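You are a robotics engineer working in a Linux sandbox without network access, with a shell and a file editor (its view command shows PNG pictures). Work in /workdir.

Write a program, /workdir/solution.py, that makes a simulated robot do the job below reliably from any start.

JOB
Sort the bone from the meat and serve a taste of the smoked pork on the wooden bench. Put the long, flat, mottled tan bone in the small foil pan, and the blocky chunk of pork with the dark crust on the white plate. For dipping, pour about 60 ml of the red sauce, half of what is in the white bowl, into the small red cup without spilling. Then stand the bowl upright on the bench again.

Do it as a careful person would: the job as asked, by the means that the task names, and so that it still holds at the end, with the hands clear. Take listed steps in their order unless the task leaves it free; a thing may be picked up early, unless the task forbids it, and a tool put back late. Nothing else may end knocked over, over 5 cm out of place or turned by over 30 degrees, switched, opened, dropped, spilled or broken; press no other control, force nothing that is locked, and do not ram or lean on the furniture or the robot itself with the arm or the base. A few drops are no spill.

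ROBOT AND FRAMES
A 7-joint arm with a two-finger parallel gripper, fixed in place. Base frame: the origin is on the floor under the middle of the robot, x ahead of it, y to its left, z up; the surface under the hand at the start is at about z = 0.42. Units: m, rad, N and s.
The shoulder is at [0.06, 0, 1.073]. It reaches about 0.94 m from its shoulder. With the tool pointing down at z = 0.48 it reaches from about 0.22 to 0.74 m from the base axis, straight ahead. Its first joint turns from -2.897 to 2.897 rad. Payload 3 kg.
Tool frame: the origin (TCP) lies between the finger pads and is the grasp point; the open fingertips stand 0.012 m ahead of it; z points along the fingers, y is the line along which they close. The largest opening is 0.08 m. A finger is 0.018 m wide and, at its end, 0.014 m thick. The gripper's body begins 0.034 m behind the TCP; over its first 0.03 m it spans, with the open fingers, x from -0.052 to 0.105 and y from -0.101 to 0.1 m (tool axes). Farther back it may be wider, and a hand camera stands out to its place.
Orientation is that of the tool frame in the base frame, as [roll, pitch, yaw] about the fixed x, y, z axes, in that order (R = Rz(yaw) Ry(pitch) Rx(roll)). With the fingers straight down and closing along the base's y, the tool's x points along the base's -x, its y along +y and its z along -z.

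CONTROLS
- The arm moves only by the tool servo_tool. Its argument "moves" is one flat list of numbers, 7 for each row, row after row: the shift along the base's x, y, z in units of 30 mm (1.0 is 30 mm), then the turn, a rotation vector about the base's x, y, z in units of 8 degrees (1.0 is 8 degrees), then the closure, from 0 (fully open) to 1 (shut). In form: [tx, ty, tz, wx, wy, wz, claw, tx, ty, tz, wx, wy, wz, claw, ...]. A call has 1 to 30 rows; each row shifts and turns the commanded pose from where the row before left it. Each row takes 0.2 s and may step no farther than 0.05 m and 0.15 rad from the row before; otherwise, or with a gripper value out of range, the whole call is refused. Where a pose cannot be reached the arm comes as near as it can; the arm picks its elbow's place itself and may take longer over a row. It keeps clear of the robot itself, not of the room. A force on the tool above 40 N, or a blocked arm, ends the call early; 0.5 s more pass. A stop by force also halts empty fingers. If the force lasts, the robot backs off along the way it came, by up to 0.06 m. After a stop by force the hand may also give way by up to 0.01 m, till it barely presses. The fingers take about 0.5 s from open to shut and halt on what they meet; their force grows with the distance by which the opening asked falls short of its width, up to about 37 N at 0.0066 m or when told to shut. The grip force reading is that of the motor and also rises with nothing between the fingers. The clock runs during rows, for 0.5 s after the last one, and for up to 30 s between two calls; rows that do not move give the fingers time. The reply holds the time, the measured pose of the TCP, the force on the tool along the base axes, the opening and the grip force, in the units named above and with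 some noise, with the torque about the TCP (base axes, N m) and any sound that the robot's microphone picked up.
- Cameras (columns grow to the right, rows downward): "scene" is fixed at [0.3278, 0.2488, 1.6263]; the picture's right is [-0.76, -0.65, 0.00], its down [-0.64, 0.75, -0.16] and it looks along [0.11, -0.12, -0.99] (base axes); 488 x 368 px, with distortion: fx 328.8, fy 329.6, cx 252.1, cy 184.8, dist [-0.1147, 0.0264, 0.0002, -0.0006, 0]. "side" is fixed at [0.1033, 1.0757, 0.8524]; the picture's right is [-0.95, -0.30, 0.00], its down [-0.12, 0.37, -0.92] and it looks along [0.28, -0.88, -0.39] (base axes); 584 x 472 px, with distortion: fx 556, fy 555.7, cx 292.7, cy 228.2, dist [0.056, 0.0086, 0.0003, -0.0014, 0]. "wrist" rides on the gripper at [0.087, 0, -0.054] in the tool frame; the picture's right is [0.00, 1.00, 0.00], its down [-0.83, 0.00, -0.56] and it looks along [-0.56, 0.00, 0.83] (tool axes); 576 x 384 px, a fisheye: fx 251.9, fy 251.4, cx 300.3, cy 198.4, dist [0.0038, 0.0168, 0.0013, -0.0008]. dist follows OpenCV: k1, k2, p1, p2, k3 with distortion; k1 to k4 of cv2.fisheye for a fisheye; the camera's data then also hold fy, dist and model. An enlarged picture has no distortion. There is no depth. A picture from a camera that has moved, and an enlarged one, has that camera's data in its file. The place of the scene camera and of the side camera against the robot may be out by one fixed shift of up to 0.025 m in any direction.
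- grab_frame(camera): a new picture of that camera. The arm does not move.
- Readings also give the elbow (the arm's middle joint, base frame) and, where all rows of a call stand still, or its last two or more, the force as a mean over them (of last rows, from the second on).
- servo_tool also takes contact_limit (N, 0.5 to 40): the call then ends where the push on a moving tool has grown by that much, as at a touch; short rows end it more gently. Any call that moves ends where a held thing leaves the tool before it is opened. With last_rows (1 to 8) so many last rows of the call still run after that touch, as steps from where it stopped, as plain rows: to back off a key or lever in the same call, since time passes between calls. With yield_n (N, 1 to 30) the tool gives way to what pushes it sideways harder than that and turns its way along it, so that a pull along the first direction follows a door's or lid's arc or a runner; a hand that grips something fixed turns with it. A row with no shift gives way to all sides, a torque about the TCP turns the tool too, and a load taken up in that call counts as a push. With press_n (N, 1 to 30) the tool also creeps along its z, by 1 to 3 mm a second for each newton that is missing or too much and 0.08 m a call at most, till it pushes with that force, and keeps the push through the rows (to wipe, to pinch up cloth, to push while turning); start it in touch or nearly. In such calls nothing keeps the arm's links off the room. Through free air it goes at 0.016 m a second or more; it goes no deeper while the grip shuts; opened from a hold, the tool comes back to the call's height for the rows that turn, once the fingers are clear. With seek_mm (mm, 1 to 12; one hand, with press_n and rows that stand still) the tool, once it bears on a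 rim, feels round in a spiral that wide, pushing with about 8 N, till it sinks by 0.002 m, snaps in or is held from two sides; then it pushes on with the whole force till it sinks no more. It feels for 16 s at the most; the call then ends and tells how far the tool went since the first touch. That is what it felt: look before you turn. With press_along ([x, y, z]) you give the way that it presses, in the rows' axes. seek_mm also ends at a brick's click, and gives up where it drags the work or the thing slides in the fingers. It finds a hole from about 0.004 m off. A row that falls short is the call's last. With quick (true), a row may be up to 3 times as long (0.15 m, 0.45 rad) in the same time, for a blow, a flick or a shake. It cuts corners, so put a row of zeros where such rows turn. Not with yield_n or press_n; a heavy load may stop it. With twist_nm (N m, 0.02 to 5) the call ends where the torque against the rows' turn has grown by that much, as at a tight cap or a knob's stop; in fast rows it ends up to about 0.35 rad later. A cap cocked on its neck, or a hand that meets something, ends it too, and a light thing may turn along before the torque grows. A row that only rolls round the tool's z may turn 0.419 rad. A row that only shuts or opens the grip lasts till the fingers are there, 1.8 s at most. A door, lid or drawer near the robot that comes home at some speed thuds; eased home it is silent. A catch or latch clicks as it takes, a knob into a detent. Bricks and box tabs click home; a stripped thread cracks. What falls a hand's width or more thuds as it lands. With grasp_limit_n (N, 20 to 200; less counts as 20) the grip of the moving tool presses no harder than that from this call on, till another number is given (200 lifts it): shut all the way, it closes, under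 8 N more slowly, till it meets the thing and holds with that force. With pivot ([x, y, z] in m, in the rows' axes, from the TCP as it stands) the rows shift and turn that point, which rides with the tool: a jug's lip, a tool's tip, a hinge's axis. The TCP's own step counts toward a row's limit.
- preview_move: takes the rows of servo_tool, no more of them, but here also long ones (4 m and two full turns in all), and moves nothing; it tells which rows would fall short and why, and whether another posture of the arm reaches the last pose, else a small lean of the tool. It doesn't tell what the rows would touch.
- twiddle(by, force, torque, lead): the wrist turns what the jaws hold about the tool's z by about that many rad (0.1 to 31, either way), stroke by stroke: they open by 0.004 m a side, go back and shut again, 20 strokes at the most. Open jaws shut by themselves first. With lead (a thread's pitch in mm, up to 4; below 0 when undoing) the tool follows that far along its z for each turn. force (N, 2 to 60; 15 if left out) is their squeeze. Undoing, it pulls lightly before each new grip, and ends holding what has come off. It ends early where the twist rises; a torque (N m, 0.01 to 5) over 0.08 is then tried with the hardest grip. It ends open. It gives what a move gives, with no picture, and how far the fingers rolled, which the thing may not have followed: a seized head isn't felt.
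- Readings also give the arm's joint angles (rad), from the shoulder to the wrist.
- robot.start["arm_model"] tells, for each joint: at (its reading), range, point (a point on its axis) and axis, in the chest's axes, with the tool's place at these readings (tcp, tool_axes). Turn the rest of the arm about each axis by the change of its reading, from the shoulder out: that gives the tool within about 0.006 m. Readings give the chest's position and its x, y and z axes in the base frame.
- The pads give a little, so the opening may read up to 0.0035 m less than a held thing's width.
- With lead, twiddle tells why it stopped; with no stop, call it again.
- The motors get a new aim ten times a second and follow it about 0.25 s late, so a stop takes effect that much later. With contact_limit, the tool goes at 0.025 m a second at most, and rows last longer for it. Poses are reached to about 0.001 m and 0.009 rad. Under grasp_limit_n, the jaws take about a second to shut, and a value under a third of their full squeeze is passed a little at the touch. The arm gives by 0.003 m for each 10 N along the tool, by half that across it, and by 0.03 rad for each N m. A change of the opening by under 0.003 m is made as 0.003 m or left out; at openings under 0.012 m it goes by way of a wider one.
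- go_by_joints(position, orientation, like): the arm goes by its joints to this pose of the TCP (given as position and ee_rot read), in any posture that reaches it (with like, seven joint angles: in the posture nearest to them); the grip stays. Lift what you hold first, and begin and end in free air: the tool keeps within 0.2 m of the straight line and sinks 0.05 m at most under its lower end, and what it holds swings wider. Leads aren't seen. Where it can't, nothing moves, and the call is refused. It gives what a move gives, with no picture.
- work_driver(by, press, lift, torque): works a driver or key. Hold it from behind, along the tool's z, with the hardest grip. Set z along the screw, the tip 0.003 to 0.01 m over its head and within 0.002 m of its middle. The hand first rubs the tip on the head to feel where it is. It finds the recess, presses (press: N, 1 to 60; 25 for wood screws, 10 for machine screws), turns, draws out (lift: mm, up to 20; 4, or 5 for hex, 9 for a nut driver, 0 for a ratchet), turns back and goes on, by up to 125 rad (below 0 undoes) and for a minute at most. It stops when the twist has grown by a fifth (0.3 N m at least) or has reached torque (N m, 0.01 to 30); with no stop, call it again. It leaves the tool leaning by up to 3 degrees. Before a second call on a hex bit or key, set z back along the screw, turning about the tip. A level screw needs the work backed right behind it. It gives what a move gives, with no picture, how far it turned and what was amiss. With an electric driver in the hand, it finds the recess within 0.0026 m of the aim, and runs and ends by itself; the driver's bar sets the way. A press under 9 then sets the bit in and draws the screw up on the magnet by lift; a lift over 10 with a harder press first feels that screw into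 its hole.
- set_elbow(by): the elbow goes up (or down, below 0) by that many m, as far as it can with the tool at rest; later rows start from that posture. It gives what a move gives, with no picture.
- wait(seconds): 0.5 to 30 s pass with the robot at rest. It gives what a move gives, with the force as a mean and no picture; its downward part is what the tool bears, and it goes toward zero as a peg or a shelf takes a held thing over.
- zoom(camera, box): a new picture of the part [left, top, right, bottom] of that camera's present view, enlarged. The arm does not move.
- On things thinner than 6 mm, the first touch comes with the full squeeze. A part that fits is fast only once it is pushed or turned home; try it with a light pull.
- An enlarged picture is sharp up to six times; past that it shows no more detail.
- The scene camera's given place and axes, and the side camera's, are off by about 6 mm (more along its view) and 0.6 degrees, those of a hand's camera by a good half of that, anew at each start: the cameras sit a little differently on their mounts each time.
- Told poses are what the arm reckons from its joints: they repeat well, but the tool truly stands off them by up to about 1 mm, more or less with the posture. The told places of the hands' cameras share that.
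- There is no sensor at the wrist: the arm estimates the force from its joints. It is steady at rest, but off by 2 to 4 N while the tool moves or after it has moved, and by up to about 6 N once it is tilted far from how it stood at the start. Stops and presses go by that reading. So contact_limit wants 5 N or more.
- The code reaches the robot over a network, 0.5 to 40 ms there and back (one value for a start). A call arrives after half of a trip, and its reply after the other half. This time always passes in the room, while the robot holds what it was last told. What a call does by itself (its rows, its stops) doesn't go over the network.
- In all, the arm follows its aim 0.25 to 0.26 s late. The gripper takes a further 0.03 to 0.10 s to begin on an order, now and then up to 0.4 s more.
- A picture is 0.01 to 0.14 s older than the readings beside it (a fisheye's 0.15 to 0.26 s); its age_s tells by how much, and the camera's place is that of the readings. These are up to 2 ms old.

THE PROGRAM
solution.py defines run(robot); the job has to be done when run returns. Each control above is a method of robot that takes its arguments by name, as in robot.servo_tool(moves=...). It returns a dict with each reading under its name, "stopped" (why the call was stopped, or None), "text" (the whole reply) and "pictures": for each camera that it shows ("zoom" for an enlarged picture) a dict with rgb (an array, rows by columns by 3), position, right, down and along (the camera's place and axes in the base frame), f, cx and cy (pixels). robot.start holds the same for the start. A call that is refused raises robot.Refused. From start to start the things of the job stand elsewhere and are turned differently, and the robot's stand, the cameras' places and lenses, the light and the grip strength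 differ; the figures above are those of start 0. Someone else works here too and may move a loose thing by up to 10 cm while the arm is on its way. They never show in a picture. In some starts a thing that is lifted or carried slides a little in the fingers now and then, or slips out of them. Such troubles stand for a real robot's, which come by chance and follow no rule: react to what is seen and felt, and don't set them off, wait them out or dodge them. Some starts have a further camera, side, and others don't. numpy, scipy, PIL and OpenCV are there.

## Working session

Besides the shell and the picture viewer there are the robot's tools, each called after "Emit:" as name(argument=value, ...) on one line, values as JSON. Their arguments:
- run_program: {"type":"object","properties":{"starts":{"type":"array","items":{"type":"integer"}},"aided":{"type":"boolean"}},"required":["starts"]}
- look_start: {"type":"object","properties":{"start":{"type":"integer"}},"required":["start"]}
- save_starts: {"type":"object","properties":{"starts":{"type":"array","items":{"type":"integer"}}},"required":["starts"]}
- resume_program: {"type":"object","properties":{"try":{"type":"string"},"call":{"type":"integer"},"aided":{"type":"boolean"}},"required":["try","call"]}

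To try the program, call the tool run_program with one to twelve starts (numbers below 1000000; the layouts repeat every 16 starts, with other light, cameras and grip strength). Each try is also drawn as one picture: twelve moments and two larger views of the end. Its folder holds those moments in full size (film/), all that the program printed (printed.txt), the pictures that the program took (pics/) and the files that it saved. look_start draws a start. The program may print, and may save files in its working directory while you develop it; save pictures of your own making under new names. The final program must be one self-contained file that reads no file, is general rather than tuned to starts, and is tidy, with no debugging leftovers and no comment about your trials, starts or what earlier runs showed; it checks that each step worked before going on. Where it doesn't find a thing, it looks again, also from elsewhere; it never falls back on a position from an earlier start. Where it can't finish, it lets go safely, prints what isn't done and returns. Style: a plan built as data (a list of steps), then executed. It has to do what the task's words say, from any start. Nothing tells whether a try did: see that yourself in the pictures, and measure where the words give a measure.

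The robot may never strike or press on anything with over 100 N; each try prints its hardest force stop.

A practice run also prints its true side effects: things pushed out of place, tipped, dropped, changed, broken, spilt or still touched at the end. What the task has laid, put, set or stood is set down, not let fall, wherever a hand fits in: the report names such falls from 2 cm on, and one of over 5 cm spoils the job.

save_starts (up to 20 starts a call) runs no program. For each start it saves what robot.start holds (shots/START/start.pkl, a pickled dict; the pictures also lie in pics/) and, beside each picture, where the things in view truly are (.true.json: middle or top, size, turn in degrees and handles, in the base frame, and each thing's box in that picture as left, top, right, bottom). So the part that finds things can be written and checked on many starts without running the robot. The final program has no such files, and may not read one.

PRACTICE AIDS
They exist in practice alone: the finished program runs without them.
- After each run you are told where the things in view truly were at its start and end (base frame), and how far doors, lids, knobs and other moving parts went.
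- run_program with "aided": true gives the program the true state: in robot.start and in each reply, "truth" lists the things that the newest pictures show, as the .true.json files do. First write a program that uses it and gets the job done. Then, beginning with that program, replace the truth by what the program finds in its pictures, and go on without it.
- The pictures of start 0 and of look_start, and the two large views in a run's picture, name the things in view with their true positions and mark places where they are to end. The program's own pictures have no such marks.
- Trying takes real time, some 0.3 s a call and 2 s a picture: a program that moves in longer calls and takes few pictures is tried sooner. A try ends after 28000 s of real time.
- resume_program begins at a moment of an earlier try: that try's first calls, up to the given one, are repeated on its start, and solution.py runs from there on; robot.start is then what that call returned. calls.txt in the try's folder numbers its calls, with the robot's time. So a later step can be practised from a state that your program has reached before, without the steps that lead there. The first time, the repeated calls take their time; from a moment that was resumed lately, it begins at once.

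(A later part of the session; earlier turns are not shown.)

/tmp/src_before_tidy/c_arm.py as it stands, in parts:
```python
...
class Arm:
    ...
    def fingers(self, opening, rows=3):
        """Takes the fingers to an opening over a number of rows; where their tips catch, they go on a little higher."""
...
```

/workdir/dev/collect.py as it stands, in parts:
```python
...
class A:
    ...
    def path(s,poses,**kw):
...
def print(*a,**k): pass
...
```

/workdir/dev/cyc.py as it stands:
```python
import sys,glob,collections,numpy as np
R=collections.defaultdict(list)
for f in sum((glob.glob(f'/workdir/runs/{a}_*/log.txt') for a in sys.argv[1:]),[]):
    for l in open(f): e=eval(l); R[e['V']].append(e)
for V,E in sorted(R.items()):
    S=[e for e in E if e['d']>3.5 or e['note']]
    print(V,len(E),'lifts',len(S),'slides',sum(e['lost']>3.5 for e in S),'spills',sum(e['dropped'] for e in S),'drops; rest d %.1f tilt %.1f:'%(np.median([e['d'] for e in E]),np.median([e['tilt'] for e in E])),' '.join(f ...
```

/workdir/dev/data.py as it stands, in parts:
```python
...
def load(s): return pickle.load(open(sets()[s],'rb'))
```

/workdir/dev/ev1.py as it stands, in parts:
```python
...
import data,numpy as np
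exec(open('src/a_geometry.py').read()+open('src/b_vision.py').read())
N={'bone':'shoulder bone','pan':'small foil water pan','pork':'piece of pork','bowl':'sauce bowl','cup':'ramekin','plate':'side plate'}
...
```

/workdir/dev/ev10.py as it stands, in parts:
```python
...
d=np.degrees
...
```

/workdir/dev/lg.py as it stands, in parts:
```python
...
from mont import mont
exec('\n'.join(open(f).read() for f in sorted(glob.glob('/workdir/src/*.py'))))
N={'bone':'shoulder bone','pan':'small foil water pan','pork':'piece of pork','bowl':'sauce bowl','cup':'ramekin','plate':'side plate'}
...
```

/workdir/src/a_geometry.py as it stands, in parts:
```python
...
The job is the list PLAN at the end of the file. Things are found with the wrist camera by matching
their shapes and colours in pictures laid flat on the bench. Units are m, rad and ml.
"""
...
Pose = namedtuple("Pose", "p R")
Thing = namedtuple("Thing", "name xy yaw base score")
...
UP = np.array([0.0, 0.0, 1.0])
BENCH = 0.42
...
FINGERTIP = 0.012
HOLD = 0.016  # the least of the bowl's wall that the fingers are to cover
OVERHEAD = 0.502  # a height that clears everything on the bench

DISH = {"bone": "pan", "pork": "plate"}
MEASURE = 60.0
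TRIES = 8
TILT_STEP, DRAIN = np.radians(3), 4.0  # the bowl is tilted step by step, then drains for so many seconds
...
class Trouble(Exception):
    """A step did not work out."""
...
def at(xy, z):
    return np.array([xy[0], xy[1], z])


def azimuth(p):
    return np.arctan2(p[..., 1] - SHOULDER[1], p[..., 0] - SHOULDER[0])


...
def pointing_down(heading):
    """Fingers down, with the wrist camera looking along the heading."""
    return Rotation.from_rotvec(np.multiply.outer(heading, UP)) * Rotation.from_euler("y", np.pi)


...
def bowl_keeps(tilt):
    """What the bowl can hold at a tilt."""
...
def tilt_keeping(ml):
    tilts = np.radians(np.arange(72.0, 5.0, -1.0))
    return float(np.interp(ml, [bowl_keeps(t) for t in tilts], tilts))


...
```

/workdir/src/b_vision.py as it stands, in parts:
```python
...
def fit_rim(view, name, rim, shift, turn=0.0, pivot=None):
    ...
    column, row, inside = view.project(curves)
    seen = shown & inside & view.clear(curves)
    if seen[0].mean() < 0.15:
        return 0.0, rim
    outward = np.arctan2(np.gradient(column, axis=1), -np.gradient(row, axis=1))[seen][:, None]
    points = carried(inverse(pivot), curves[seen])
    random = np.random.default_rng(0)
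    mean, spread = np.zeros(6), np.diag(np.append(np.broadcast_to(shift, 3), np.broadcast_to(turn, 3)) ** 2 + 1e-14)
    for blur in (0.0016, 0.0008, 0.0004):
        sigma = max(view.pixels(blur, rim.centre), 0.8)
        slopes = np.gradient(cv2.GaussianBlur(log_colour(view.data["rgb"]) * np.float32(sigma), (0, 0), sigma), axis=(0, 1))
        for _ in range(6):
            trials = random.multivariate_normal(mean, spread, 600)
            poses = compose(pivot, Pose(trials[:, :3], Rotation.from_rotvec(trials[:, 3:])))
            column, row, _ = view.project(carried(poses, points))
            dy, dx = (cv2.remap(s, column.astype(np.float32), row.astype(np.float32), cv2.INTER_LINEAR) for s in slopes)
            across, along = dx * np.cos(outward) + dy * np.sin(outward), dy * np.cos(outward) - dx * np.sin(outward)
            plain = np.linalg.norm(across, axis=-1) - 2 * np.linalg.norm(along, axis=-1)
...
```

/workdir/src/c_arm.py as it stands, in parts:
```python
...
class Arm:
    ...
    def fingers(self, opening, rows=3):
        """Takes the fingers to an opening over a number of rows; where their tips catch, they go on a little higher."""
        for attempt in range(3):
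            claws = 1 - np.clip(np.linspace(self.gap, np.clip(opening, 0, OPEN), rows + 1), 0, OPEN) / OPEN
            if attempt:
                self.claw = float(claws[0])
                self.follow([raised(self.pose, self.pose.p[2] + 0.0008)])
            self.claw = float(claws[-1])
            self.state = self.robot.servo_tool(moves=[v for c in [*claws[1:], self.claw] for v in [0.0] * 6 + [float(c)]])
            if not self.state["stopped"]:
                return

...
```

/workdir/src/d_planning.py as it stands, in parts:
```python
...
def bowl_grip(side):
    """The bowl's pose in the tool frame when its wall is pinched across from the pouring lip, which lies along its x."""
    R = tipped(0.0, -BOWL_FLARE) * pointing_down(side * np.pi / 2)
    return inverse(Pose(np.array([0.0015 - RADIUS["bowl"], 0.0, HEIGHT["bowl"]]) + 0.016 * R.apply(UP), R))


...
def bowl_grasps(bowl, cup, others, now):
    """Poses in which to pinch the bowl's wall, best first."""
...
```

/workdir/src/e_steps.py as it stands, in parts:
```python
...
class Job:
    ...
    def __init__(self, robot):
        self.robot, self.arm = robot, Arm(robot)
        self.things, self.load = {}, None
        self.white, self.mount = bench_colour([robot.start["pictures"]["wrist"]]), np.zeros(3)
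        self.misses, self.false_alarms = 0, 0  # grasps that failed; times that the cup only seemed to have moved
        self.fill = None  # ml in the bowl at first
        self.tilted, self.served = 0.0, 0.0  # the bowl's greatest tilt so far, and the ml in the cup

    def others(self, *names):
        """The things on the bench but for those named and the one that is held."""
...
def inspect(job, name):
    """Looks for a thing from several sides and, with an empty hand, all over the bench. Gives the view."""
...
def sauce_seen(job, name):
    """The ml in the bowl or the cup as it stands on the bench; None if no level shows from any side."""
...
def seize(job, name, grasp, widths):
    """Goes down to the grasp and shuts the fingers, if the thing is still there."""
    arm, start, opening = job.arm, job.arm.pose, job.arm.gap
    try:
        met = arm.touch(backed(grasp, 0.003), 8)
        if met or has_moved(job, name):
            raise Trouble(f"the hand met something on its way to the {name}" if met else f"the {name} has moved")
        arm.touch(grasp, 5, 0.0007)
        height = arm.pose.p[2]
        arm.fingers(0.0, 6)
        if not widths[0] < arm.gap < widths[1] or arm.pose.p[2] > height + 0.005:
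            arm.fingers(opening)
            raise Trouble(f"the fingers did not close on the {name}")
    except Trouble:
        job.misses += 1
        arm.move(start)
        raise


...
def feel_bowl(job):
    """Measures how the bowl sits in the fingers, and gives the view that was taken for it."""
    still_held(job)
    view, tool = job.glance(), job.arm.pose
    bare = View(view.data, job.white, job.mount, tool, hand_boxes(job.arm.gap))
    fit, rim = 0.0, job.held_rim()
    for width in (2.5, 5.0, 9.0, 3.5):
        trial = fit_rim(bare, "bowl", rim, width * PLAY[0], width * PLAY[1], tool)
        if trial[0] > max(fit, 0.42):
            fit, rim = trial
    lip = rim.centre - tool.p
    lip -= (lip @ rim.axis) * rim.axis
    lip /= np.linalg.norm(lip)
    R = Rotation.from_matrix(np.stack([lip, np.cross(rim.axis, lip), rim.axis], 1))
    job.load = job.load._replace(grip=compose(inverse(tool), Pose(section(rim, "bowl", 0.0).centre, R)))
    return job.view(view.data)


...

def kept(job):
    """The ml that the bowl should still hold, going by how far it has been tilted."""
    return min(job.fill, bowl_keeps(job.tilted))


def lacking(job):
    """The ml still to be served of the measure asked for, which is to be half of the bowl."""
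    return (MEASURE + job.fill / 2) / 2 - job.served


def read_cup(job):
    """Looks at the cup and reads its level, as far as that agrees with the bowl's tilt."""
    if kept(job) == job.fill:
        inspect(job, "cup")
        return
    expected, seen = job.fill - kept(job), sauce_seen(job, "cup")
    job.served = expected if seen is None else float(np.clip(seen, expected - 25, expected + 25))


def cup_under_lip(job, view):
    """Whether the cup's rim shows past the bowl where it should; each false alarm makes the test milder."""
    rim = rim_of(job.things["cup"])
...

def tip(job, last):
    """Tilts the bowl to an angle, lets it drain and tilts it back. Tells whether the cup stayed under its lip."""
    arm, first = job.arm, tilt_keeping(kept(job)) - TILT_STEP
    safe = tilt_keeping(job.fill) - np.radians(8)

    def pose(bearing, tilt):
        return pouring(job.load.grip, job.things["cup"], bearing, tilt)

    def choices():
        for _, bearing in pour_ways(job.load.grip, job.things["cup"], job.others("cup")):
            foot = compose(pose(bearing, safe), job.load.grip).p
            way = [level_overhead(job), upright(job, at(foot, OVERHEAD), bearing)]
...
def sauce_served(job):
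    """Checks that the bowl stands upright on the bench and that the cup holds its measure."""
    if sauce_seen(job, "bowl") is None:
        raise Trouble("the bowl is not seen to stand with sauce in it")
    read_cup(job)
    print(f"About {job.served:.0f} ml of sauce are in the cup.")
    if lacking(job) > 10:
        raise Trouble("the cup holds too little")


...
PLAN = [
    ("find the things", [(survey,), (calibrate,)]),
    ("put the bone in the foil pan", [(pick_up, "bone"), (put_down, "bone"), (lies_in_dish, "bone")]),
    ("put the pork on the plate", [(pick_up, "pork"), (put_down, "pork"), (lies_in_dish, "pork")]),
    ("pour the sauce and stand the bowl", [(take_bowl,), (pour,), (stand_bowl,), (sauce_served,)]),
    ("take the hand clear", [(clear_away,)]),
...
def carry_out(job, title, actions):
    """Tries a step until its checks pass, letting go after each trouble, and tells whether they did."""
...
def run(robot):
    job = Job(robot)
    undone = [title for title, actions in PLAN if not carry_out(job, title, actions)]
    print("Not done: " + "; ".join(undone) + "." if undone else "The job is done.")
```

Emit:
run_program(starts=[70,71,79,83,113,117,97,74], aided=true)

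```text
start 70: the program ran to its end; ended at 362 s after 179 calls; force stops 0; side effects: spilled 13 ml or g; something was spilt; picture: runs/055_start70/film.png
truly, at the start (base frame, m): shoulder bone middle [0.38, 0.437, 0.426], turned 0.0 degrees; small foil water pan middle [0.58, 0.437, 0.445], turned -90.0 degrees; piece of pork middle [0.623, 0.082, 0.447], turned 73.0 degrees; side plate middle [0.554, -0.351, 0.43], turned 2.0 degrees; sauce bowl middle [0.411, 0.159, 0.451], turned -49.0 degrees; ramekin middle [0.329, -0.067, 0.443], turned -100.0 degrees; right deck bench top [0.49, -0.15, 0.42], turned -90.0 degrees; meat claw middle [0.45, 0.665, 0.431], turned -90.0 degrees
truly, at the end (base frame, m): shoulder bone middle [0.38, 0.437, 0.426], turned 0.0 degrees; small foil water pan middle [0.58, 0.437, 0.445], turned -90.0 degrees; piece of pork middle [0.623, 0.082, 0.447], turned 73.0 degrees; side plate middle [0.554, -0.351, 0.43], turned 2.0 degrees; sauce bowl middle [0.406, 0.164, 0.451], turned -62.0 degrees; ramekin middle [0.329, -0.067, 0.443], turned -100.0 degrees; right deck bench top [0.49, -0.15, 0.42], turned -90.0 degrees
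15 cycles 3 slides 13 lost

start 71: the program ran to its end; ended at 602 s after 289 calls; force stops 0; side effects: spilled 18 ml or g; something was spilt; picture: runs/055_start71/film.png
truly, at the start (base frame, m): shoulder bone middle [0.336, 0.529, 0.426], turned 38.0 degrees; small foil water pan middle [0.542, 0.487, 0.445], turned -76.0 degrees; piece of pork middle [0.606, 0.186, 0.447], turned 171.0 degrees; side plate middle [0.54, -0.155, 0.43], turned 142.0 degrees; sauce bowl middle [0.442, 0.255, 0.451], turned -166.0 degrees; ramekin middle [0.399, 0.095, 0.443], turned -25.0 degrees; right deck bench top [0.49, 0.25, 0.42], turned -90.0 degrees
truly, at the end (base frame, m): shoulder bone middle [0.336, 0.529, 0.426], turned 38.0 degrees; small foil water pan middle [0.542, 0.487, 0.445], turned -76.0 degrees; piece of pork middle [0.606, 0.186, 0.447], turned 171.0 degrees; side plate middle [0.54, -0.155, 0.43], turned 142.0 degrees; sauce bowl middle [0.456, 0.183, 0.451], turned -157.0 degrees; ramekin middle [0.396, 0.088, 0.443], turned -28.0 degrees; right deck bench top [0.49, 0.25, 0.42], turned -90.0 degrees
27 cycles 4 slides 21 lost

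start 79: the program ran to its end; ended at 82 s after 45 calls; force stops 0; side effects: none; picture: runs/055_start79/film.png
truly, at the start (base frame, m): shoulder bone middle [0.357, 0.25, 0.426], turned 148.0 degrees; small foil water pan middle [0.633, 0.303, 0.445], turned -82.0 degrees; piece of pork middle [0.641, 0.053, 0.447], turned 149.0 degrees; side plate middle [0.523, -0.462, 0.43], turned 32.0 degrees; sauce bowl middle [0.394, 0.049, 0.451], turned -180.0 degrees; ramekin middle [0.433, -0.197, 0.443], turned -30.0 degrees; right deck bench top [0.49, -0.15, 0.42], turned -90.0 degrees; meat claw middle [0.45, 0.391, 0.431], turned -90.0 degrees
truly, at the end (base frame, m): shoulder bone middle [0.357, 0.25, 0.426], turned 148.0 degrees; small foil water pan middle [0.633, 0.303, 0.445], turned -82.0 degrees; piece of pork middle [0.641, 0.053, 0.447], turned 149.0 degrees; side plate middle [0.523, -0.462, 0.43], turned 32.0 degrees; sauce bowl middle [0.396, 0.045, 0.451], turned -172.0 degrees; ramekin middle [0.433, -0.197, 0.443], turned -30.0 degrees; right deck bench top [0.49, -0.15, 0.42], turned -90.0 degrees; meat claw middle [0.45, 0.391, 0.431], turned -90.0 degrees
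2 cycles 1 slides 0 lost

start 83: the program ran to its end; ended at 93 s after 53 calls; force stops 0; side effects: none; picture: runs/055_start83/film.png
truly, at the start (base frame, m): shoulder bone middle [0.462, 0.315, 0.426], turned -165.0 degrees; small foil water pan middle [0.661, 0.305, 0.445], turned -85.0 degrees; piece of pork middle [0.63, 0.021, 0.447], turned 51.0 degrees; side plate middle [0.573, -0.381, 0.43], turned 153.0 degrees; sauce bowl middle [0.441, 0.143, 0.451], turned -123.0 degrees; ramekin middle [0.508, -0.08, 0.443], turned 29.0 degrees; right deck bench top [0.54, -0.1, 0.42], turned -90.0 degrees
truly, at the end (base frame, m): shoulder bone middle [0.462, 0.315, 0.426], turned -165.0 degrees; small foil water pan middle [0.661, 0.305, 0.445], turned -85.0 degrees; piece of pork middle [0.63, 0.021, 0.447], turned 51.0 degrees; side plate middle [0.573, -0.381, 0.43], turned 153.0 degrees; sauce bowl middle [0.447, 0.143, 0.451], turned -123.0 degrees; ramekin middle [0.508, -0.08, 0.443], turned 29.0 degrees; right deck bench top [0.54, -0.1, 0.42], turned -90.0 degrees
3 cycles 1 slides 0 lost

start 113: the program ran to its end; ended at 145 s after 73 calls; force stops 0; side effects: spilled 24 ml or g; sauce bowl was dropped, not set down; something was spilt; picture: runs/055_start113/film.png
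truly, at the start (base frame, m): shoulder bone middle [0.35, 0.168, 0.426], turned -61.0 degrees; small foil water pan middle [0.627, 0.258, 0.445], turned 82.0 degrees; piece of pork middle [0.574, -0.279, 0.447], turned 174.0 degrees; side plate middle [0.408, -0.557, 0.43], turned -87.0 degrees; sauce bowl middle [0.448, -0.096, 0.451], turned -155.0 degrees; ramekin middle [0.364, -0.28, 0.443], turned -176.0 degrees; right deck bench top [0.49, -0.1, 0.42], turned -90.0 degrees
truly, at the end (base frame, m): shoulder bone middle [0.35, 0.168, 0.426], turned -61.0 degrees; small foil water pan middle [0.627, 0.258, 0.445], turned 82.0 degrees; piece of pork middle [0.574, -0.279, 0.447], turned 174.0 degrees; side plate middle [0.408, -0.557, 0.43], turned -87.0 degrees; sauce bowl middle [0.436, -0.068, 0.451], turned -158.0 degrees; ramekin middle [0.364, -0.28, 0.443], turned -176.0 degrees; right deck bench top [0.49, -0.1, 0.42], turned -90.0 degrees
5 cycles 1 slides 25 lost

start 117: the program ran to its end; ended at 94 s after 53 calls; force stops 0; side effects: spilled 24 ml or g; sauce bowl was dropped, not set down; something was spilt; picture: runs/055_start117/film.png
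truly, at the start (base frame, m): shoulder bone middle [0.445, 0.293, 0.426], turned -87.0 degrees; small foil water pan middle [0.611, 0.421, 0.445], turned 11.0 degrees; piece of pork middle [0.545, 0.265, 0.447], turned 168.0 degrees; side plate middle [0.615, -0.348, 0.43], turned 93.0 degrees; sauce bowl middle [0.392, 0.062, 0.451], turned 136.0 degrees; ramekin middle [0.563, 0.009, 0.443], turned 65.0 degrees; right deck bench top [0.49, 0.15, 0.42], turned -90.0 degrees
truly, at the end (base frame, m): shoulder bone middle [0.445, 0.293, 0.426], turned -87.0 degrees; small foil water pan middle [0.611, 0.421, 0.445], turned 11.0 degrees; piece of pork middle [0.545, 0.265, 0.447], turned 168.0 degrees; side plate middle [0.615, -0.348, 0.43], turned 93.0 degrees; sauce bowl middle [0.411, 0.003, 0.451], turned 131.0 degrees; ramekin middle [0.563, 0.009, 0.443], turned 65.0 degrees; right deck bench top [0.49, 0.15, 0.42], turned -90.0 degrees
3 cycles 1 slides 23 lost

start 97: the program ran to its end; ended at 259 s after 128 calls; force stops 0; side effects: spilled 16 ml or g; something was spilt; picture: runs/055_start97/film.png
truly, at the start (base frame, m): shoulder bone middle [0.35, 0.168, 0.426], turned -61.0 degrees; small foil water pan middle [0.627, 0.258, 0.445], turned 82.0 degrees; piece of pork middle [0.574, -0.279, 0.447], turned 174.0 degrees; side plate middle [0.408, -0.557, 0.43], turned -87.0 degrees; sauce bowl middle [0.448, -0.096, 0.451], turned -155.0 degrees; ramekin middle [0.364, -0.28, 0.443], turned -176.0 degrees; right deck bench top [0.49, -0.1, 0.42], turned -90.0 degrees
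truly, at the end (base frame, m): shoulder bone middle [0.35, 0.168, 0.426], turned -61.0 degrees; small foil water pan middle [0.627, 0.258, 0.445], turned 82.0 degrees; piece of pork middle [0.574, -0.279, 0.447], turned 174.0 degrees; side plate middle [0.408, -0.557, 0.43], turned -87.0 degrees; sauce bowl middle [0.447, -0.084, 0.451], turned -159.0 degrees; ramekin middle [0.364, -0.28, 0.443], turned -176.0 degrees; right deck bench top [0.49, -0.1, 0.42], turned -90.0 degrees
10 cycles 2 slides 15 lost

start 74: the program ran to its end; ended at 768 s after 360 calls; force stops 0; side effects: spilled 15 ml or g; something was spilt; picture: runs/055_start74/film.png
truly, at the start (base frame, m): shoulder bone middle [0.568, 0.03, 0.426], turned -45.0 degrees; small foil water pan middle [0.709, -0.111, 0.445], turned -135.0 degrees; piece of pork middle [0.58, -0.211, 0.447], turned 138.0 degrees; side plate middle [0.194, -0.436, 0.43], turned -115.0 degrees; sauce bowl middle [0.429, -0.089, 0.451], turned 39.0 degrees; ramekin middle [0.33, -0.267, 0.443], turned 93.0 degrees; right deck bench top [0.24, -0.453, 0.42], turned -135.0 degrees
truly, at the end (base frame, m): shoulder bone middle [0.568, 0.03, 0.426], turned -45.0 degrees; small foil water pan middle [0.709, -0.111, 0.445], turned -135.0 degrees; piece of pork middle [0.58, -0.211, 0.447], turned 138.0 degrees; side plate middle [0.194, -0.436, 0.43], turned -115.0 degrees; sauce bowl middle [0.44, -0.06, 0.451], turned 48.0 degrees; ramekin middle [0.33, -0.267, 0.443], turned 93.0 degrees; right deck bench top [0.24, -0.453, 0.42], turned -135.0 degrees
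34 cycles 5 slides 15 lost
```

```bash
cd /workdir; python3 dev/cyc.py 055
```

```text
(200, 0, 13) 99 lifts 18 slides 8 spills 6 drops; rest d -0.4 tilt 14.0: 4/6 4/2 6/0 7/0 7/8 7/6 8/9 9/0 10/-2 12/2 22/11 24/0 56/21D 60/0D 61/25D 63/23D 63/0D 76/0D
```

```bash
cd /workdir && python3 - <<'P'
import glob,re
out=[]
for f in sorted(glob.glob('runs/0[234]*/log.txt')):
    L=open(f).read(); b=re.findall(r'sauce bowl ([\d.]+)',L); c=re.findall(r'sauce cup ([\d.]+)',L)
    if len(b)>1 and c and int(f[5:8])>=28: out.append(f"{f[5:8]}_{f[14:-8]}:{float(b[0])-float(b[-1])-float(c[-1]):.0f}")
print(*out)
P
python3 - <<'P'
def sub(f,a,b):
    f='/workdir/src/'+f; s=open(f).read(); assert s.count(a)==1,(f,a,s.count(a)); open(f,'w').write(s.replace(a,b))
sub('b_vision.py','''    for blur in (0.0016, 0.0008, 0.0004):
''','''    for blur in [width for width in (0.0016, 0.0008, 0.0004) if width < np.max(shift)]:
''')
sub('e_steps.py','for width in (2.5, 5.0, 9.0, 3.5):','for width in (0.6, 2.5, 5.0, 9.0, 3.5):')
sub('a_geometry.py','''HOLD = 0.016  # the least of the bowl's wall that the fingers are to cover
''','''SQUEEZE = 20.0
PINCH = 0.022  # how far under the bowl's rim the TCP goes; the fingertips stay over the sauce
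HOLD = 0.02  # the least of the bowl's wall that the fingers are to cover
''')
sub('a_geometry.py','Units are m, rad and ml.','Units are m, rad, N and ml.')
sub('a_geometry.py','''MEASURE = 60.0
''','''MEASURE, LEEWAY = 60.0, 11.0
''')
sub('d_planning.py','+ 0.016 * R.apply(UP), R))','+ PINCH * R.apply(UP), R))')
sub('c_arm.py','''            self.state = self.robot.servo_tool(moves=[v for c in [*claws[1:], self.claw] for v in [0.0] * 6 + [float(c)]])
''','''            moves = [value for claw in [*claws[1:], self.claw] for value in [0.0] * 6 + [float(claw)]]
            self.state = self.robot.servo_tool(moves=moves, grasp_limit_n=SQUEEZE)
''')
sub('e_steps.py','arm.fingers(0.0, 6)','arm.fingers(0.0, 8)')
sub('e_steps.py','''        self.tilted, self.served = 0.0, 0.0  # the bowl's greatest tilt so far, and the ml in the cup
''','''        self.tilted, self.served = 0.0, 0.0  # the bowl's greatest tilt so far, and the ml in the cup
        self.failed = []  # the parts of the job that are not done
''')
sub('e_steps.py','''def kept(job):
    """The ml that the bowl should still hold, going by how far it has been tilted."""
    return min(job.fill, bowl_keeps(job.tilted))


''','')
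sub('e_steps.py','''    if kept(job) == job.fill:
        inspect(job, "cup")
        return
    expected, seen = job.fill - kept(job), sauce_seen(job, "cup")
''','''    expected = job.fill - bowl_keeps(job.tilted)
    if expected <= 0:
        inspect(job, "cup")
        return
    seen = sauce_seen(job, "cup")
''')
sub('e_steps.py','''def tip(job, last):
    """Tilts the bowl to an angle, lets it drain and tilts it back. Tells whether the cup stayed under its lip."""
    arm, first = job.arm, tilt_keeping(kept(job)) - TILT_STEP
''','''def tip(job, left, goal):
    """Drains the bowl from the ml left in it to the goal and tilts it back. Tells whether the cup stayed under its lip."""
    arm, first, last = job.arm, tilt_keeping(left) - TILT_STEP, tilt_keeping(goal)
''')
sub('e_steps.py','''    read_cup(job)
    for _ in range(7):
        if lacking(job) < 4:
            return
        cup = job.things["cup"]
        stayed = tip(job, tilt_keeping(kept(job) - min(2 + lacking(job), 11 + 0.5 * lacking(job))))
        read_cup(job)
''','''    read_cup(job)
    left = job.fill - job.served
    for _ in range(7):
        if lacking(job) < 4:
            return
        cup, before = job.things["cup"], job.served
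        goal = left - min(2 + lacking(job), 11 + 0.5 * lacking(job))
        stayed = tip(job, left, goal)
        read_cup(job)
        left = goal if stayed else left - (job.served - before)
''')
sub('e_steps.py','''    """Checks that the bowl stands upright on the bench and that the cup holds its measure."""
    if sauce_seen(job, "bowl") is None:
        raise Trouble("the bowl is not seen to stand with sauce in it")
    read_cup(job)
    print(f"About {job.served:.0f} ml of sauce are in the cup.")
    if lacking(job) > 10:
        raise Trouble("the cup holds too little")
''','''    """Checks that the bowl stands upright on the bench, that the cup holds its measure and that no sauce is missing."""
    left = sauce_seen(job, "bowl")
    if left is None:
        raise Trouble("the bowl is not seen to stand with sauce in it")
    read_cup(job)
    print(f"About {job.served:.0f} ml of sauce are in the cup and {left:.0f} ml in the bowl.")
    if lacking(job) > LEEWAY:
        raise Trouble("the cup holds too little")
    if lacking(job) < -LEEWAY:
        job.failed.append("pour no more than the measure")
    if job.fill - job.served - left > LEEWAY:
        job.failed.append("pour without spilling")
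''')
sub('e_steps.py','''    undone = [title for title, actions in PLAN if not carry_out(job, title, actions)]
    print("Not done: " + "; ".join(undone) + "." if undone else "The job is done.")''','''    for title, actions in PLAN:
        if not carry_out(job, title, actions):
            job.failed.append(title)
    print("Not done: " + "; ".join(job.failed) + "." if job.failed else "The job is done.")''')
P
dev/build.sh; head -30 dev/ev10.py | cut -c1-160; python3 -c "
import solution as s,numpy as np
print(s.bowl_keeps(0.), s.bowl_keeps(.3))"
```

```text
028_66:9 028_71:4 028_72:6 028_73:7 028_74:17 028_75:8 028_76:9 039_70:8 039_77:8 039_78:5 039_79:5 039_80:9 039_86:4 039_88:3 039_90:6 043_102:6 043_106:8 043_83:4 043_84:7 043_85:11 043_87:3 043_89:8 043_92:3 047_83:3 047_92:6 047_93:5 047_94:5 047_95:7 047_96:4 047_97:8 047_98:7 049_113:8 049_117:11 049_120:5
1333 lines
import sys,time;sys.path.insert(0,'dev')
import data,numpy as np
exec('\n'.join(open(f'src/{f}.py').read() for f in('a_geometry','b_vision','c_arm','d_planning')))
N={'bone':'shoulder bone','pan':'small foil water pan','pork':'piece of pork','bowl':'sauce bowl','cup':'ramekin','plate':'side plate'}
d=np.degrees
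def ranked(poses, cost, n=[30]):
    return [(cost[k], Pose(poses.p[k], poses.R[int(k)])) for k in np.argsort(cost)[:n[0]] if cost[k] < 0.5]
for s in range(16,32):
    T=data.load(s)[3][2]; th={n:Thing(n,np.array(T[N[n]]['centre'][:2]),np.radians(T[N[n]]['yaw']),BENCH,1) for n in N}
    b,pan=th['bone'],th['pan']; oth=[th['pork'],th['bowl'],th['cup'],th['plate']]; now=Pose(at(b.xy,.6),pointing_down(azimuth(b.xy)))
    ranked.__defaults__[0][0]=400
    G=grasps(b,oth+[pan],now,0); ranked.__defaults__[0][0]=1
    best={}; cnt={}
    for c,g in G:
        al=int(round((g.p[:2]-b.xy)@toward(b.yaw)[:2]*100)); cnt[al]=cnt.get(al,0)+1
        if cnt[al]>5: continue
        ld=taken(b,g,.045); w=placings(ld,pan,oth,g)
        if not w: continue
        lying=compose(w[0][1],ld.grip); drop=-lift_needed([pan],carried(lying,thing_points('bone')),0.)
        c0=c-0.15*abs(al/100-.01)
        if al not in best or c0+w[0][0]<best[al][0]: best[al]=(c0+w[0][0],c0,drop,lying.p[2]-BENCH)
    print(s%16,f"ext{extent(pan.xy):.2f}",' '.join(f"{al:+d}:{v[0]*1e3:.0f}({v[1]*1e3:.0f},d{v[2]*1e3:.0f})" for al,v in sorted(best.items())),flush=True)
635.7479904374187 312.9513981834516
```

```bash
cd /workdir && python3 - <<'P'
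def sub(f,a,b):
    f='/workdir/src/'+f; s=open(f).read(); assert s.count(a)==1,(f,a,s.count(a)); open(f,'w').write(s.replace(a,b))
sub('a_geometry.py','''MEASURE, LEEWAY = 60.0, 11.0
''','''MEASURE, LEEWAY = 60.0, 10.0
UNSEEN = 14.0  # so much sauce may cling to the walls or be misread; more has been spilt
''')
sub('e_steps.py','job.fill - job.served - left > LEEWAY','job.fill - job.served - left > UNSEEN')
P
cat > dev/ev12.py <<'P'
import sys,time;sys.path.insert(0,'dev')
import data,numpy as np
exec('\n'.join(open(f'src/{f}.py').read() for f in('a_geometry','b_vision','c_arm','d_planning')))
N={'bone':'shoulder bone','pan':'small foil water pan','pork':'piece of pork','bowl':'sauce bowl','cup':'ramekin','plate':'side plate'}
cheapest_first=lambda e:sorted(e,key=lambda x:x[0])
for s in range(0,16):
    T=data.load(s)[3][2]; th={n:Thing(n,np.array(T[N[n]]['centre'][:2]),np.radians(T[N[n]]['yaw']),BENCH,1) for n in N}
    oth=[th['pan'],th['plate'],th['pork']._replace(xy=th['plate'].xy,base=BENCH+.009)]; now=Pose(at(th['bowl'].xy,.6),pointing_down(azimuth(th['bowl'].xy))); o=[]
    for PINCH in (.016,.022):
        W=bowl_grasps(th['bowl'],th['cup'],oth,now); o.append(f"{W[0][0]*1e3:.1f} n{sum(w[0]<.02 for w in W)}")
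    print(s,*o,sep=' | ',end='   ')
P
python3 dev/ev12.py; dev/build.sh tail
```

```text
1393 linesTraceback (most recent call last):
  File "/workdir/dev/ev12.py", line 7, in <module>
    T=data.load(s)[3][2]; th={n:Thing(n,np.array(T[N[n]]['centre'][:2]),np.radians(T[N[n]]['yaw']),BENCH,1) for n in N}
      ~~~~~~~~~^^^
  File "/workdir/dev/data.py", line 7, in load
    def load(s): return pickle.load(open(sets()[s],'rb'))
                                         ~~~~~~^^^
KeyError: 0
```

```bash
cd /workdir && sed -i 's/range(0,16)/range(16,32)/' dev/ev12.py && python3 dev/ev12.py
```

```text
16 | 11.9 n14 | 12.3 n14   17 | 0.3 n30 | 0.3 n25   18 | 0.6 n23 | 0.6 n18   19 | 0.4 n30 | 0.4 n23   20 | 0.4 n29 | 0.4 n17   21 | 0.5 n25 | 0.4 n19   22 | 74.2 n0 | 82.9 n0   23 | 0.4 n26 | 0.4 n20   24 | 0.9 n25 | 0.9 n18   25 | 0.5 n28 | 0.5 n18   26 | 6.5 n19 | 6.9 n15   27 | 3.7 n29 | 3.6 n29   28 | 1.0 n28 | 0.4 n26   29 | 0.5 n27 | 0.4 n16   30 | 0.5 n24 | 0.5 n24   31 | 0.7 n26 | 0.7 n26   
```

Emit:
run_program(starts=[118,120,112,106,117,119], aided=true)

```text
start 118: the program ran to its end; ended at 471 s after 187 calls; force stops 0; side effects: none; picture: runs/056_start118/film.png
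truly, at the start (base frame, m): shoulder bone middle [0.38, 0.437, 0.426], turned 0.0 degrees; small foil water pan middle [0.58, 0.437, 0.445], turned -90.0 degrees; piece of pork middle [0.623, 0.082, 0.447], turned 73.0 degrees; side plate middle [0.554, -0.351, 0.43], turned 2.0 degrees; sauce bowl middle [0.411, 0.159, 0.451], turned -49.0 degrees; ramekin middle [0.329, -0.067, 0.443], turned -100.0 degrees; right deck bench top [0.49, -0.15, 0.42], turned -90.0 degrees
truly, at the end (base frame, m): shoulder bone middle [0.572, 0.433, 0.43], turned -71.0 degrees; small foil water pan middle [0.58, 0.437, 0.445], turned -90.0 degrees; piece of pork middle [0.555, -0.354, 0.453], turned 59.0 degrees; side plate middle [0.554, -0.351, 0.43], turned 2.0 degrees; sauce bowl middle [0.411, 0.157, 0.451], turned -53.0 degrees; ramekin middle [0.329, -0.067, 0.443], turned -100.0 degrees; right deck bench top [0.49, -0.15, 0.42], turned -90.0 degrees
About 55 ml of sauce are in the cup and 52 ml in the bowl.
The job is done.

start 120: the program ran to its end; ended at 496 s after 198 calls; force stops 0; side effects: none; picture: runs/056_start120/film.png
truly, at the start (base frame, m): shoulder bone middle [0.41, 0.389, 0.426], turned -4.0 degrees; small foil water pan middle [0.63, 0.372, 0.445], turned -90.0 degrees; piece of pork middle [0.629, 0.144, 0.447], turned -42.0 degrees; side plate middle [0.432, -0.29, 0.43], turned -70.0 degrees; sauce bowl middle [0.444, 0.236, 0.451], turned -84.0 degrees; ramekin middle [0.398, 0.021, 0.443], turned -42.0 degrees; right deck bench top [0.54, -0.1, 0.42], turned -90.0 degrees
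truly, at the end (base frame, m): shoulder bone middle [0.628, 0.376, 0.43], turned 85.0 degrees; small foil water pan middle [0.63, 0.372, 0.445], turned -90.0 degrees; piece of pork middle [0.433, -0.292, 0.453], turned -128.0 degrees; side plate middle [0.432, -0.29, 0.43], turned -70.0 degrees; sauce bowl middle [0.443, 0.238, 0.451], turned -81.0 degrees; ramekin middle [0.398, 0.021, 0.443], turned -42.0 degrees; right deck bench top [0.54, -0.1, 0.42], turned -90.0 degrees
About 56 ml of sauce are in the cup and 54 ml in the bowl.
The job is done.

start 112: the program ran to its end; ended at 454 s after 184 calls; force stops 0; side effects: none; picture: runs/056_start112/film.png
truly, at the start (base frame, m): shoulder bone middle [0.347, 0.209, 0.426], turned 2.0 degrees; small foil water pan middle [0.603, 0.352, 0.445], turned -119.0 degrees; piece of pork middle [0.59, 0.064, 0.447], turned -133.0 degrees; side plate middle [0.579, -0.309, 0.43], turned 96.0 degrees; sauce bowl middle [0.428, 0.021, 0.451], turned -75.0 degrees; ramekin middle [0.336, -0.188, 0.443], turned -35.0 degrees; right deck bench top [0.49, 0.15, 0.42], turned -90.0 degrees
truly, at the end (base frame, m): shoulder bone middle [0.601, 0.356, 0.43], turned -96.0 degrees; small foil water pan middle [0.603, 0.352, 0.445], turned -119.0 degrees; piece of pork middle [0.577, -0.31, 0.453], turned -119.0 degrees; side plate middle [0.579, -0.309, 0.43], turned 96.0 degrees; sauce bowl middle [0.43, 0.021, 0.451], turned -73.0 degrees; ramekin middle [0.336, -0.188, 0.443], turned -35.0 degrees; right deck bench top [0.49, 0.15, 0.42], turned -90.0 degrees
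About 58 ml of sauce are in the cup and 50 ml in the bowl.
The job is done.

start 106: the program ran to its end; ended at 474 s after 190 calls; force stops 0; side effects: none; picture: runs/056_start106/film.png
truly, at the start (base frame, m): shoulder bone middle [0.568, 0.03, 0.426], turned -45.0 degrees; small foil water pan middle [0.709, -0.111, 0.445], turned -135.0 degrees; piece of pork middle [0.58, -0.211, 0.447], turned 138.0 degrees; side plate middle [0.194, -0.436, 0.43], turned -115.0 degrees; sauce bowl middle [0.429, -0.089, 0.451], turned 39.0 degrees; ramekin middle [0.33, -0.267, 0.443], turned 93.0 degrees; right deck bench top [0.24, -0.453, 0.42], turned -135.0 degrees
truly, at the end (base frame, m): shoulder bone middle [0.705, -0.114, 0.43], turned -140.0 degrees; small foil water pan middle [0.709, -0.111, 0.445], turned -135.0 degrees; piece of pork middle [0.195, -0.437, 0.453], turned 17.0 degrees; side plate middle [0.194, -0.436, 0.43], turned -115.0 degrees; sauce bowl middle [0.428, -0.09, 0.451], turned 38.0 degrees; ramekin middle [0.33, -0.267, 0.443], turned 93.0 degrees; right deck bench top [0.24, -0.453, 0.42], turned -135.0 degrees
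About 58 ml of sauce are in the cup and 49 ml in the bowl.
The job is done.

start 117: the program ran to its end; ended at 596 s after 241 calls; force stops 0; side effects: none; picture: runs/056_start117/film.png
truly, at the start (base frame, m): shoulder bone middle [0.445, 0.293, 0.426], turned -87.0 degrees; small foil water pan middle [0.611, 0.421, 0.445], turned 11.0 degrees; piece of pork middle [0.545, 0.265, 0.447], turned 168.0 degrees; side plate middle [0.615, -0.348, 0.43], turned 93.0 degrees; sauce bowl middle [0.392, 0.062, 0.451], turned 136.0 degrees; ramekin middle [0.563, 0.009, 0.443], turned 65.0 degrees; right deck bench top [0.49, 0.15, 0.42], turned -90.0 degrees
truly, at the end (base frame, m): shoulder bone middle [0.613, 0.411, 0.43], turned 0.0 degrees; small foil water pan middle [0.611, 0.421, 0.445], turned 11.0 degrees; piece of pork middle [0.616, -0.35, 0.453], turned 58.0 degrees; side plate middle [0.615, -0.348, 0.43], turned 93.0 degrees; sauce bowl middle [0.392, 0.064, 0.451], turned 130.0 degrees; ramekin middle [0.563, 0.009, 0.443], turned 65.0 degrees; right deck bench top [0.49, 0.15, 0.42], turned -90.0 degrees
Trying to put the pork on the plate: a move was stopped in row 5: the held thing left the tool.
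While letting go: the pork slipped out of the fingers.
About 60 ml of sauce are in the cup and 44 ml in the bowl.
The job is done.

start 119: the program ran to its end; ended at 440 s after 199 calls; force stops 1, the hardest at 40 N; side effects: spilled 5 ml or g; something was spilt; picture: runs/056_start119/film.png
truly, at the start (base frame, m): shoulder bone middle [0.336, 0.529, 0.426], turned 38.0 degrees; small foil water pan middle [0.542, 0.487, 0.445], turned -76.0 degrees; piece of pork middle [0.606, 0.186, 0.447], turned 171.0 degrees; side plate middle [0.54, -0.155, 0.43], turned 142.0 degrees; sauce bowl middle [0.442, 0.255, 0.451], turned -166.0 degrees; ramekin middle [0.399, 0.095, 0.443], turned -25.0 degrees; right deck bench top [0.49, 0.25, 0.42], turned -90.0 degrees
truly, at the end (base frame, m): shoulder bone middle [0.54, 0.482, 0.43], turned 78.0 degrees; small foil water pan middle [0.54, 0.487, 0.445], turned -76.0 degrees; piece of pork middle [0.542, -0.159, 0.453], turned 162.0 degrees; side plate middle [0.54, -0.155, 0.43], turned 142.0 degrees; sauce bowl middle [0.458, 0.21, 0.451], turned -162.0 degrees; ramekin middle [0.399, 0.095, 0.443], turned -25.0 degrees; right deck bench top [0.49, 0.25, 0.42], turned -90.0 degrees
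Trying to pour the sauce and stand the bowl: a move was stopped in row 19: the held thing left the tool.
While letting go: a move was stopped in row 10: the held thing left the tool.
While letting go: the bowl slipped out of the fingers.
About 57 ml of sauce are in the cup and 45 ml in the bowl.
The job is done.
```

```bash
cd /workdir && for d in runs/056_*; do echo "$d cupq: $(sed -n '/== pour/,/== stand/p' $d/log.txt | grep -E 'rim.* cup' | grep -oE 'q0\.[0-9]+' | cut -c3- | tr '\n' ' ') | $(grep -oE 'sauce (cup|bowl) [0-9]+' $d/log.txt | cut -d' ' -f3 | tr '\n' ' ') | $(grep -c TROUBLE $d/log.txt) | $(grep -oE 'gap0.0[0-9]+ (1[0-9]|2[0-9])\.[0-9]' $d/log.txt | sed -n '1p;$p' | tr '\n' ' ')"; done
```

```text
runs/056_start106 cupq: .49 .52 .54 .57 .59 .90 .57 .59 .60 .61 .90  | 111 45 60 48 58  | 0 | gap0.0429 20.8 gap0.0057 19.2 
runs/056_start112 cupq: .63 .63 .64 .68 .70 .92 .68 .70 .71 .92  | 113 47 60 50 58  | 0 | gap0.041 18.4 gap0.0057 21.0 
runs/056_start117 cupq: .52 .51 .52 .54 .56 .56 .57 .91 .58 .60 .54 .58 .91  | 113 37 60 43 60  | 1 | gap0.0292 18.8 gap0.0038 15.9 
runs/056_start118 cupq: .59 .61 .64 .64 .67 .91 .65 .67 .67 .69 .91  | 113 42 58 52 55  | 0 | gap0.0436 17.4 gap0.004 19.3 
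runs/056_start119 cupq: .56 .59 .64 .66 .69 .91 .61 .66 .70 .69 .91  | 115 33 57 45 57  | 1 | gap0.0357 20.0 gap0.0039 18.9 
runs/056_start120 cupq: .35 .35 .52 .40 .43 .48 .91 .47 .42 .49 .91  | 113 46 57 53 56  | 0 | gap0.029 17.2 gap0.004 20.1 
```

```bash
cd /workdir && sed -n '/== take_bowl/,$p' runs/056_start119/log.txt | grep -vE "rim\[" | cut -c1-210 | sed -n '14,32p'; grep "passed its limit" runs/056_start119/log.txt | cut -c1-200; echo; sed -n '/== pour/,$p' runs/056_start117/log.txt | grep -vE "^   #" | awk '!/rim.*bowl/ || (++n%5==0)' | grep -v "rim.*cup" | cut -c1-150 | head -40
```

```text
 161.8 see[34] bowl r0.1 [0.47  0.204] 0 s0.07 LOW z0.464 err 58
   #92 t163.8 n7 p[0.4679, 0.1918, 0.4594] e[2.89, -0.001, -2.728] F[0.1, -1.5, 0.7] gap0.04 0.1  []
   #93 t166.7 n9 p[0.4694, 0.1922, 0.461] e[2.879, -0.003, -2.73] F[1.1, 1.3, 3.9] gap0.0058 21.5  []
   #94 t169.8 n13 p[0.4675, 0.1905, 0.4824] e[2.911, 0.0, -2.728] F[-2.1, -0.5, -3.8] gap0.0053 18.8  []
   #96 t174.9 n30 p[0.4688, 0.188, 0.5227] e[2.85, -0.011, -2.726] F[0.0, -2.9, 0.0] gap0.0056 15.6 stopped in row 19: the held thing left the tool; the commanded pose is now the measured one []
 174.9 TROUBLE a move was stopped in row 19: the held thing left the tool
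   #98 t178.2 n11 p[0.4687, 0.1871, 0.5411] e[2.826, -0.009, -2.726] F[-0.5, -0.9, -0.9] gap0.0 32.3 stopped in row 10: the held thing left the tool; the commanded pose is now the measured one []
 178.2 == take_bowl ()
   #99 t180.1 n7 p[0.3982, 0.0938, 0.6104] e[-3.14, 0.002, -2.869] F[-1.3, 0.0, 0.2] gap0.0 32.5  []
 180.1 see[36] cup r0.12 [0.398 0.093] 0 s0.91 z0.610 err 2
   #101 t181.9 n6 p[0.4685, 0.1872, 0.6098] e[3.142, -0.004, -2.712] F[-1.4, -0.6, -0.5] gap0.0 32.8  []
 181.9 see[37] bowl r0.12 [0.457 0.209] 0 s0.72 z0.610 err 1
   #103 t183.1 n3 p[0.4568, 0.2097, 0.6097] e[3.14, 0.005, -2.66] F[-0.5, -1.3, -0.3] gap0.0 32.2  []
 183.1 see[38] bowl r0.12 [0.456 0.208] 0 s0.73 z0.610 err 2
   #105 t184.3 n2 p[0.4569, 0.2096, 0.6097] e[3.14, 0.005, -2.66] F[-0.7, -1.2, -0.3] gap0.04 0.1  []
   #107 t186.3 n6 p[0.48, 0.1305, 0.5097] e[2.895, 0.002, -2.833] F[-1.5, -1.9, 0.8] gap0.04 0.1  []
 186.3 see[39] bowl r0.12 [0.456 0.209] 0 s0.58 z0.510 err 2
 186.3 see[40] bowl r0.03 [0.456 0.208] 0 s0.61 z0.510 err 2
   #110 t190.6 n18 p[0.4766, 0.1438, 0.4639] e[2.897, 0.002, -2.833] F[-0.6, -0.6, 0.6] gap0.04 0.1  []
   #32 t67.0 n9 p[0.3252, 0.5191, 0.4327] e[-3.14, 0.0, -2.512] F[-1.6, -0.8, 1.9] gap0.0399 0.0 stopped in row 4: the force on the tool passed its limit at 40 N (the readings are from after the stop)

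 206.3 == pour ()
 228.6 see[43] cup r0.12 [0.562 0.008] 0 s0.92 z0.610 err 1
 228.6 rim[44] bowl [0.5597 0.0722 0.6314] moved [ 0. -0. -0.] tilt 0.3 (was 0.3) q0.64 ([0.562, 0.075, 0.6], 0)
 250.7 rim[45] bowl [ 0.5255 -0.0907  0.5617] moved [0. 0. 0.] tilt 0.2 (was 0.2) q0.63 ([0.528, -0.09, 0.531], 0)
 261.1 rim[46] bowl [ 0.5341 -0.0682  0.5366] moved [-0.1  0.1 -0.1] tilt 25.1 (was 25.0) q0.60 ([0.531, -0.079, 0.508], 25)
 264.5 rim[47] bowl [ 0.5345 -0.0629  0.5405] moved [ 0.2  0.2 -0.3] tilt 29.8 (was 30.0) q0.57 ([0.531, -0.076, 0.513], 30)
 299.5 see[48] cup r0.12 [0.562 0.008] 0 s0.92 z0.610 err 1
 299.5 rim[49] bowl [0.5635 0.0707 0.6298] moved [ 0.  -0.3  0.1] tilt 0.5 (was 0.4) q0.63 ([0.566, 0.074, 0.598], 1)
 321.4 rim[50] bowl [ 0.5227 -0.0904  0.5628] moved [-0.1 -0.1  0.1] tilt 0.1 (was 0.1) q0.63 ([0.526, -0.089, 0.532], 0)
 331.7 rim[51] bowl [ 0.5326 -0.0658  0.5379] moved [-0.1 -0.1  0. ] tilt 25.1 (was 25.1) q0.60 ([0.53, -0.077, 0.509], 25)
 335.0 rim[52] bowl [ 0.5335 -0.0633  0.5399] moved [ 0.6 -0.2 -0.3] tilt 30.4 (was 30.5) q0.57 ([0.53, -0.077, 0.512], 30)
 369.9 see[53] cup r0.12 [0.562 0.009] 0 s0.92 z0.610 err 1
 369.9 rim[54] bowl [0.5648 0.0713 0.6278] moved [ 0.1  0.  -0. ] tilt 1.2 (was 1.1) q0.61 ([0.567, 0.074, 0.597], 1)
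 392.0 rim[55] bowl [ 0.5221 -0.0885  0.5626] moved [ 0.3  0.5 -0.2] tilt 0.5 (was 0.5) q0.63 ([0.525, -0.088, 0.532], 1)
 402.3 rim[56] bowl [ 0.5316 -0.0641  0.5391] moved [-0.1 -0.1  0.2] tilt 25.4 (was 25.3) q0.61 ([0.529, -0.075, 0.51], 25)
 405.8 rim[57] bowl [ 0.5333 -0.0625  0.5404] moved [ 0.1 -0.4  0.1] tilt 30.0 (was 29.9) q0.57 ([0.53, -0.075, 0.512], 30)
 408.5 rim[58] bowl [ 0.5332 -0.0605  0.5396] moved [ 0.5 -0.8  0.4] tilt 32.2 (was 32.2) q0.55 ([0.529, -0.074, 0.512], 32)
 411.2 rim[59] bowl [ 0.5352 -0.0611  0.5408] moved [ 1.  -1.2  0.4] tilt 34.7 (was 34.8) q0.52 ([0.53, -0.075, 0.514], 35)
 413.7 rim[60] bowl [ 0.5345 -0.0573  0.5423] moved [0.  0.3 0.4] tilt 37.7 (was 37.2) q0.56 ([0.53, -0.073, 0.516], 36)
 416.1 rim[61] bowl [ 0.5355 -0.0553  0.5424] moved [ 0.1 -0.1 -0.1] tilt 39.0 (was 39.1) q0.54 ([0.53, -0.072, 0.517], 39)
 459.6 see[62] cup r0.12 [0.563 0.009] 0 s0.92 z0.609 err 0
 459.6 sauce cup 37.76081590916655
 459.6 rim[64] bowl [0.565  0.0724 0.6269] moved [-0.  -0.4  0.2] tilt 0.1 (was 0.2) q0.57 ([0.567, 0.075, 0.596], 0)
 481.6 rim[65] bowl [ 0.5219 -0.0896  0.5627] moved [ 0. -0. -0.] tilt 0.1 (was 0.1) q0.64 ([0.525, -0.088, 0.531], 0)
 492.1 rim[66] bowl [ 0.532  -0.0644  0.5382] moved [ 0.2  0.3 -0.2] tilt 24.7 (was 24.7) q0.59 ([0.53, -0.076, 0.509], 25)
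 497.6 rim[67] bowl [ 0.5362 -0.0594  0.5423] moved [ 1.4 -1.5  0.7] tilt 36.0 (was 36.4) q0.56 ([0.53, -0.074, 0.516], 36)
 500.1 rim[68] bowl [ 0.5433 -0.0607  0.54  ] moved [ 6.6 -4.9 -1.8] tilt 40.4 (was 38.6) q0.38 ([0.532, -0.073, 0.516], 38)
 502.9 rim[69] bowl [ 0.5361 -0.0549  0.5444] moved [ 0.1  0.6 -0.2] tilt 42.8 (was 42.1) q0.57 ([0.531, -0.073, 0.52], 41)
 505.3 rim[70] bowl [ 0.5402 -0.0523  0.5431] moved [ 1.8 -1.3  0.1] tilt 43.2 (was 43.5) q0.51 ([0.533, -0.069, 0.519], 43)
 550.5 see[71] cup r0.12 [0.563 0.009] 0 s0.91 z0.610 err 0
 550.5 sauce cup 60.95223172054087
 550.5 == stand_bowl ()
 573.0 rim[73] bowl [0.389  0.0626 0.5642] moved [-0.2 -0.1  0.1] tilt 0.8 (was 0.9) q0.63 ([0.391, 0.065, 0.533], 1)
 589.1 == sauce_served ()
 591.3 see[74] bowl r0.12 [0.39  0.064] 0 s0.68 z0.610 err 2
 591.3 sauce bowl 43.539100833737464
 593.9 see[76] cup r0.12 [0.562 0.009] 0 s0.94 z0.610 err 1
 593.9 sauce cup 60.022147100910836
 593.9 == clear_away ()
```

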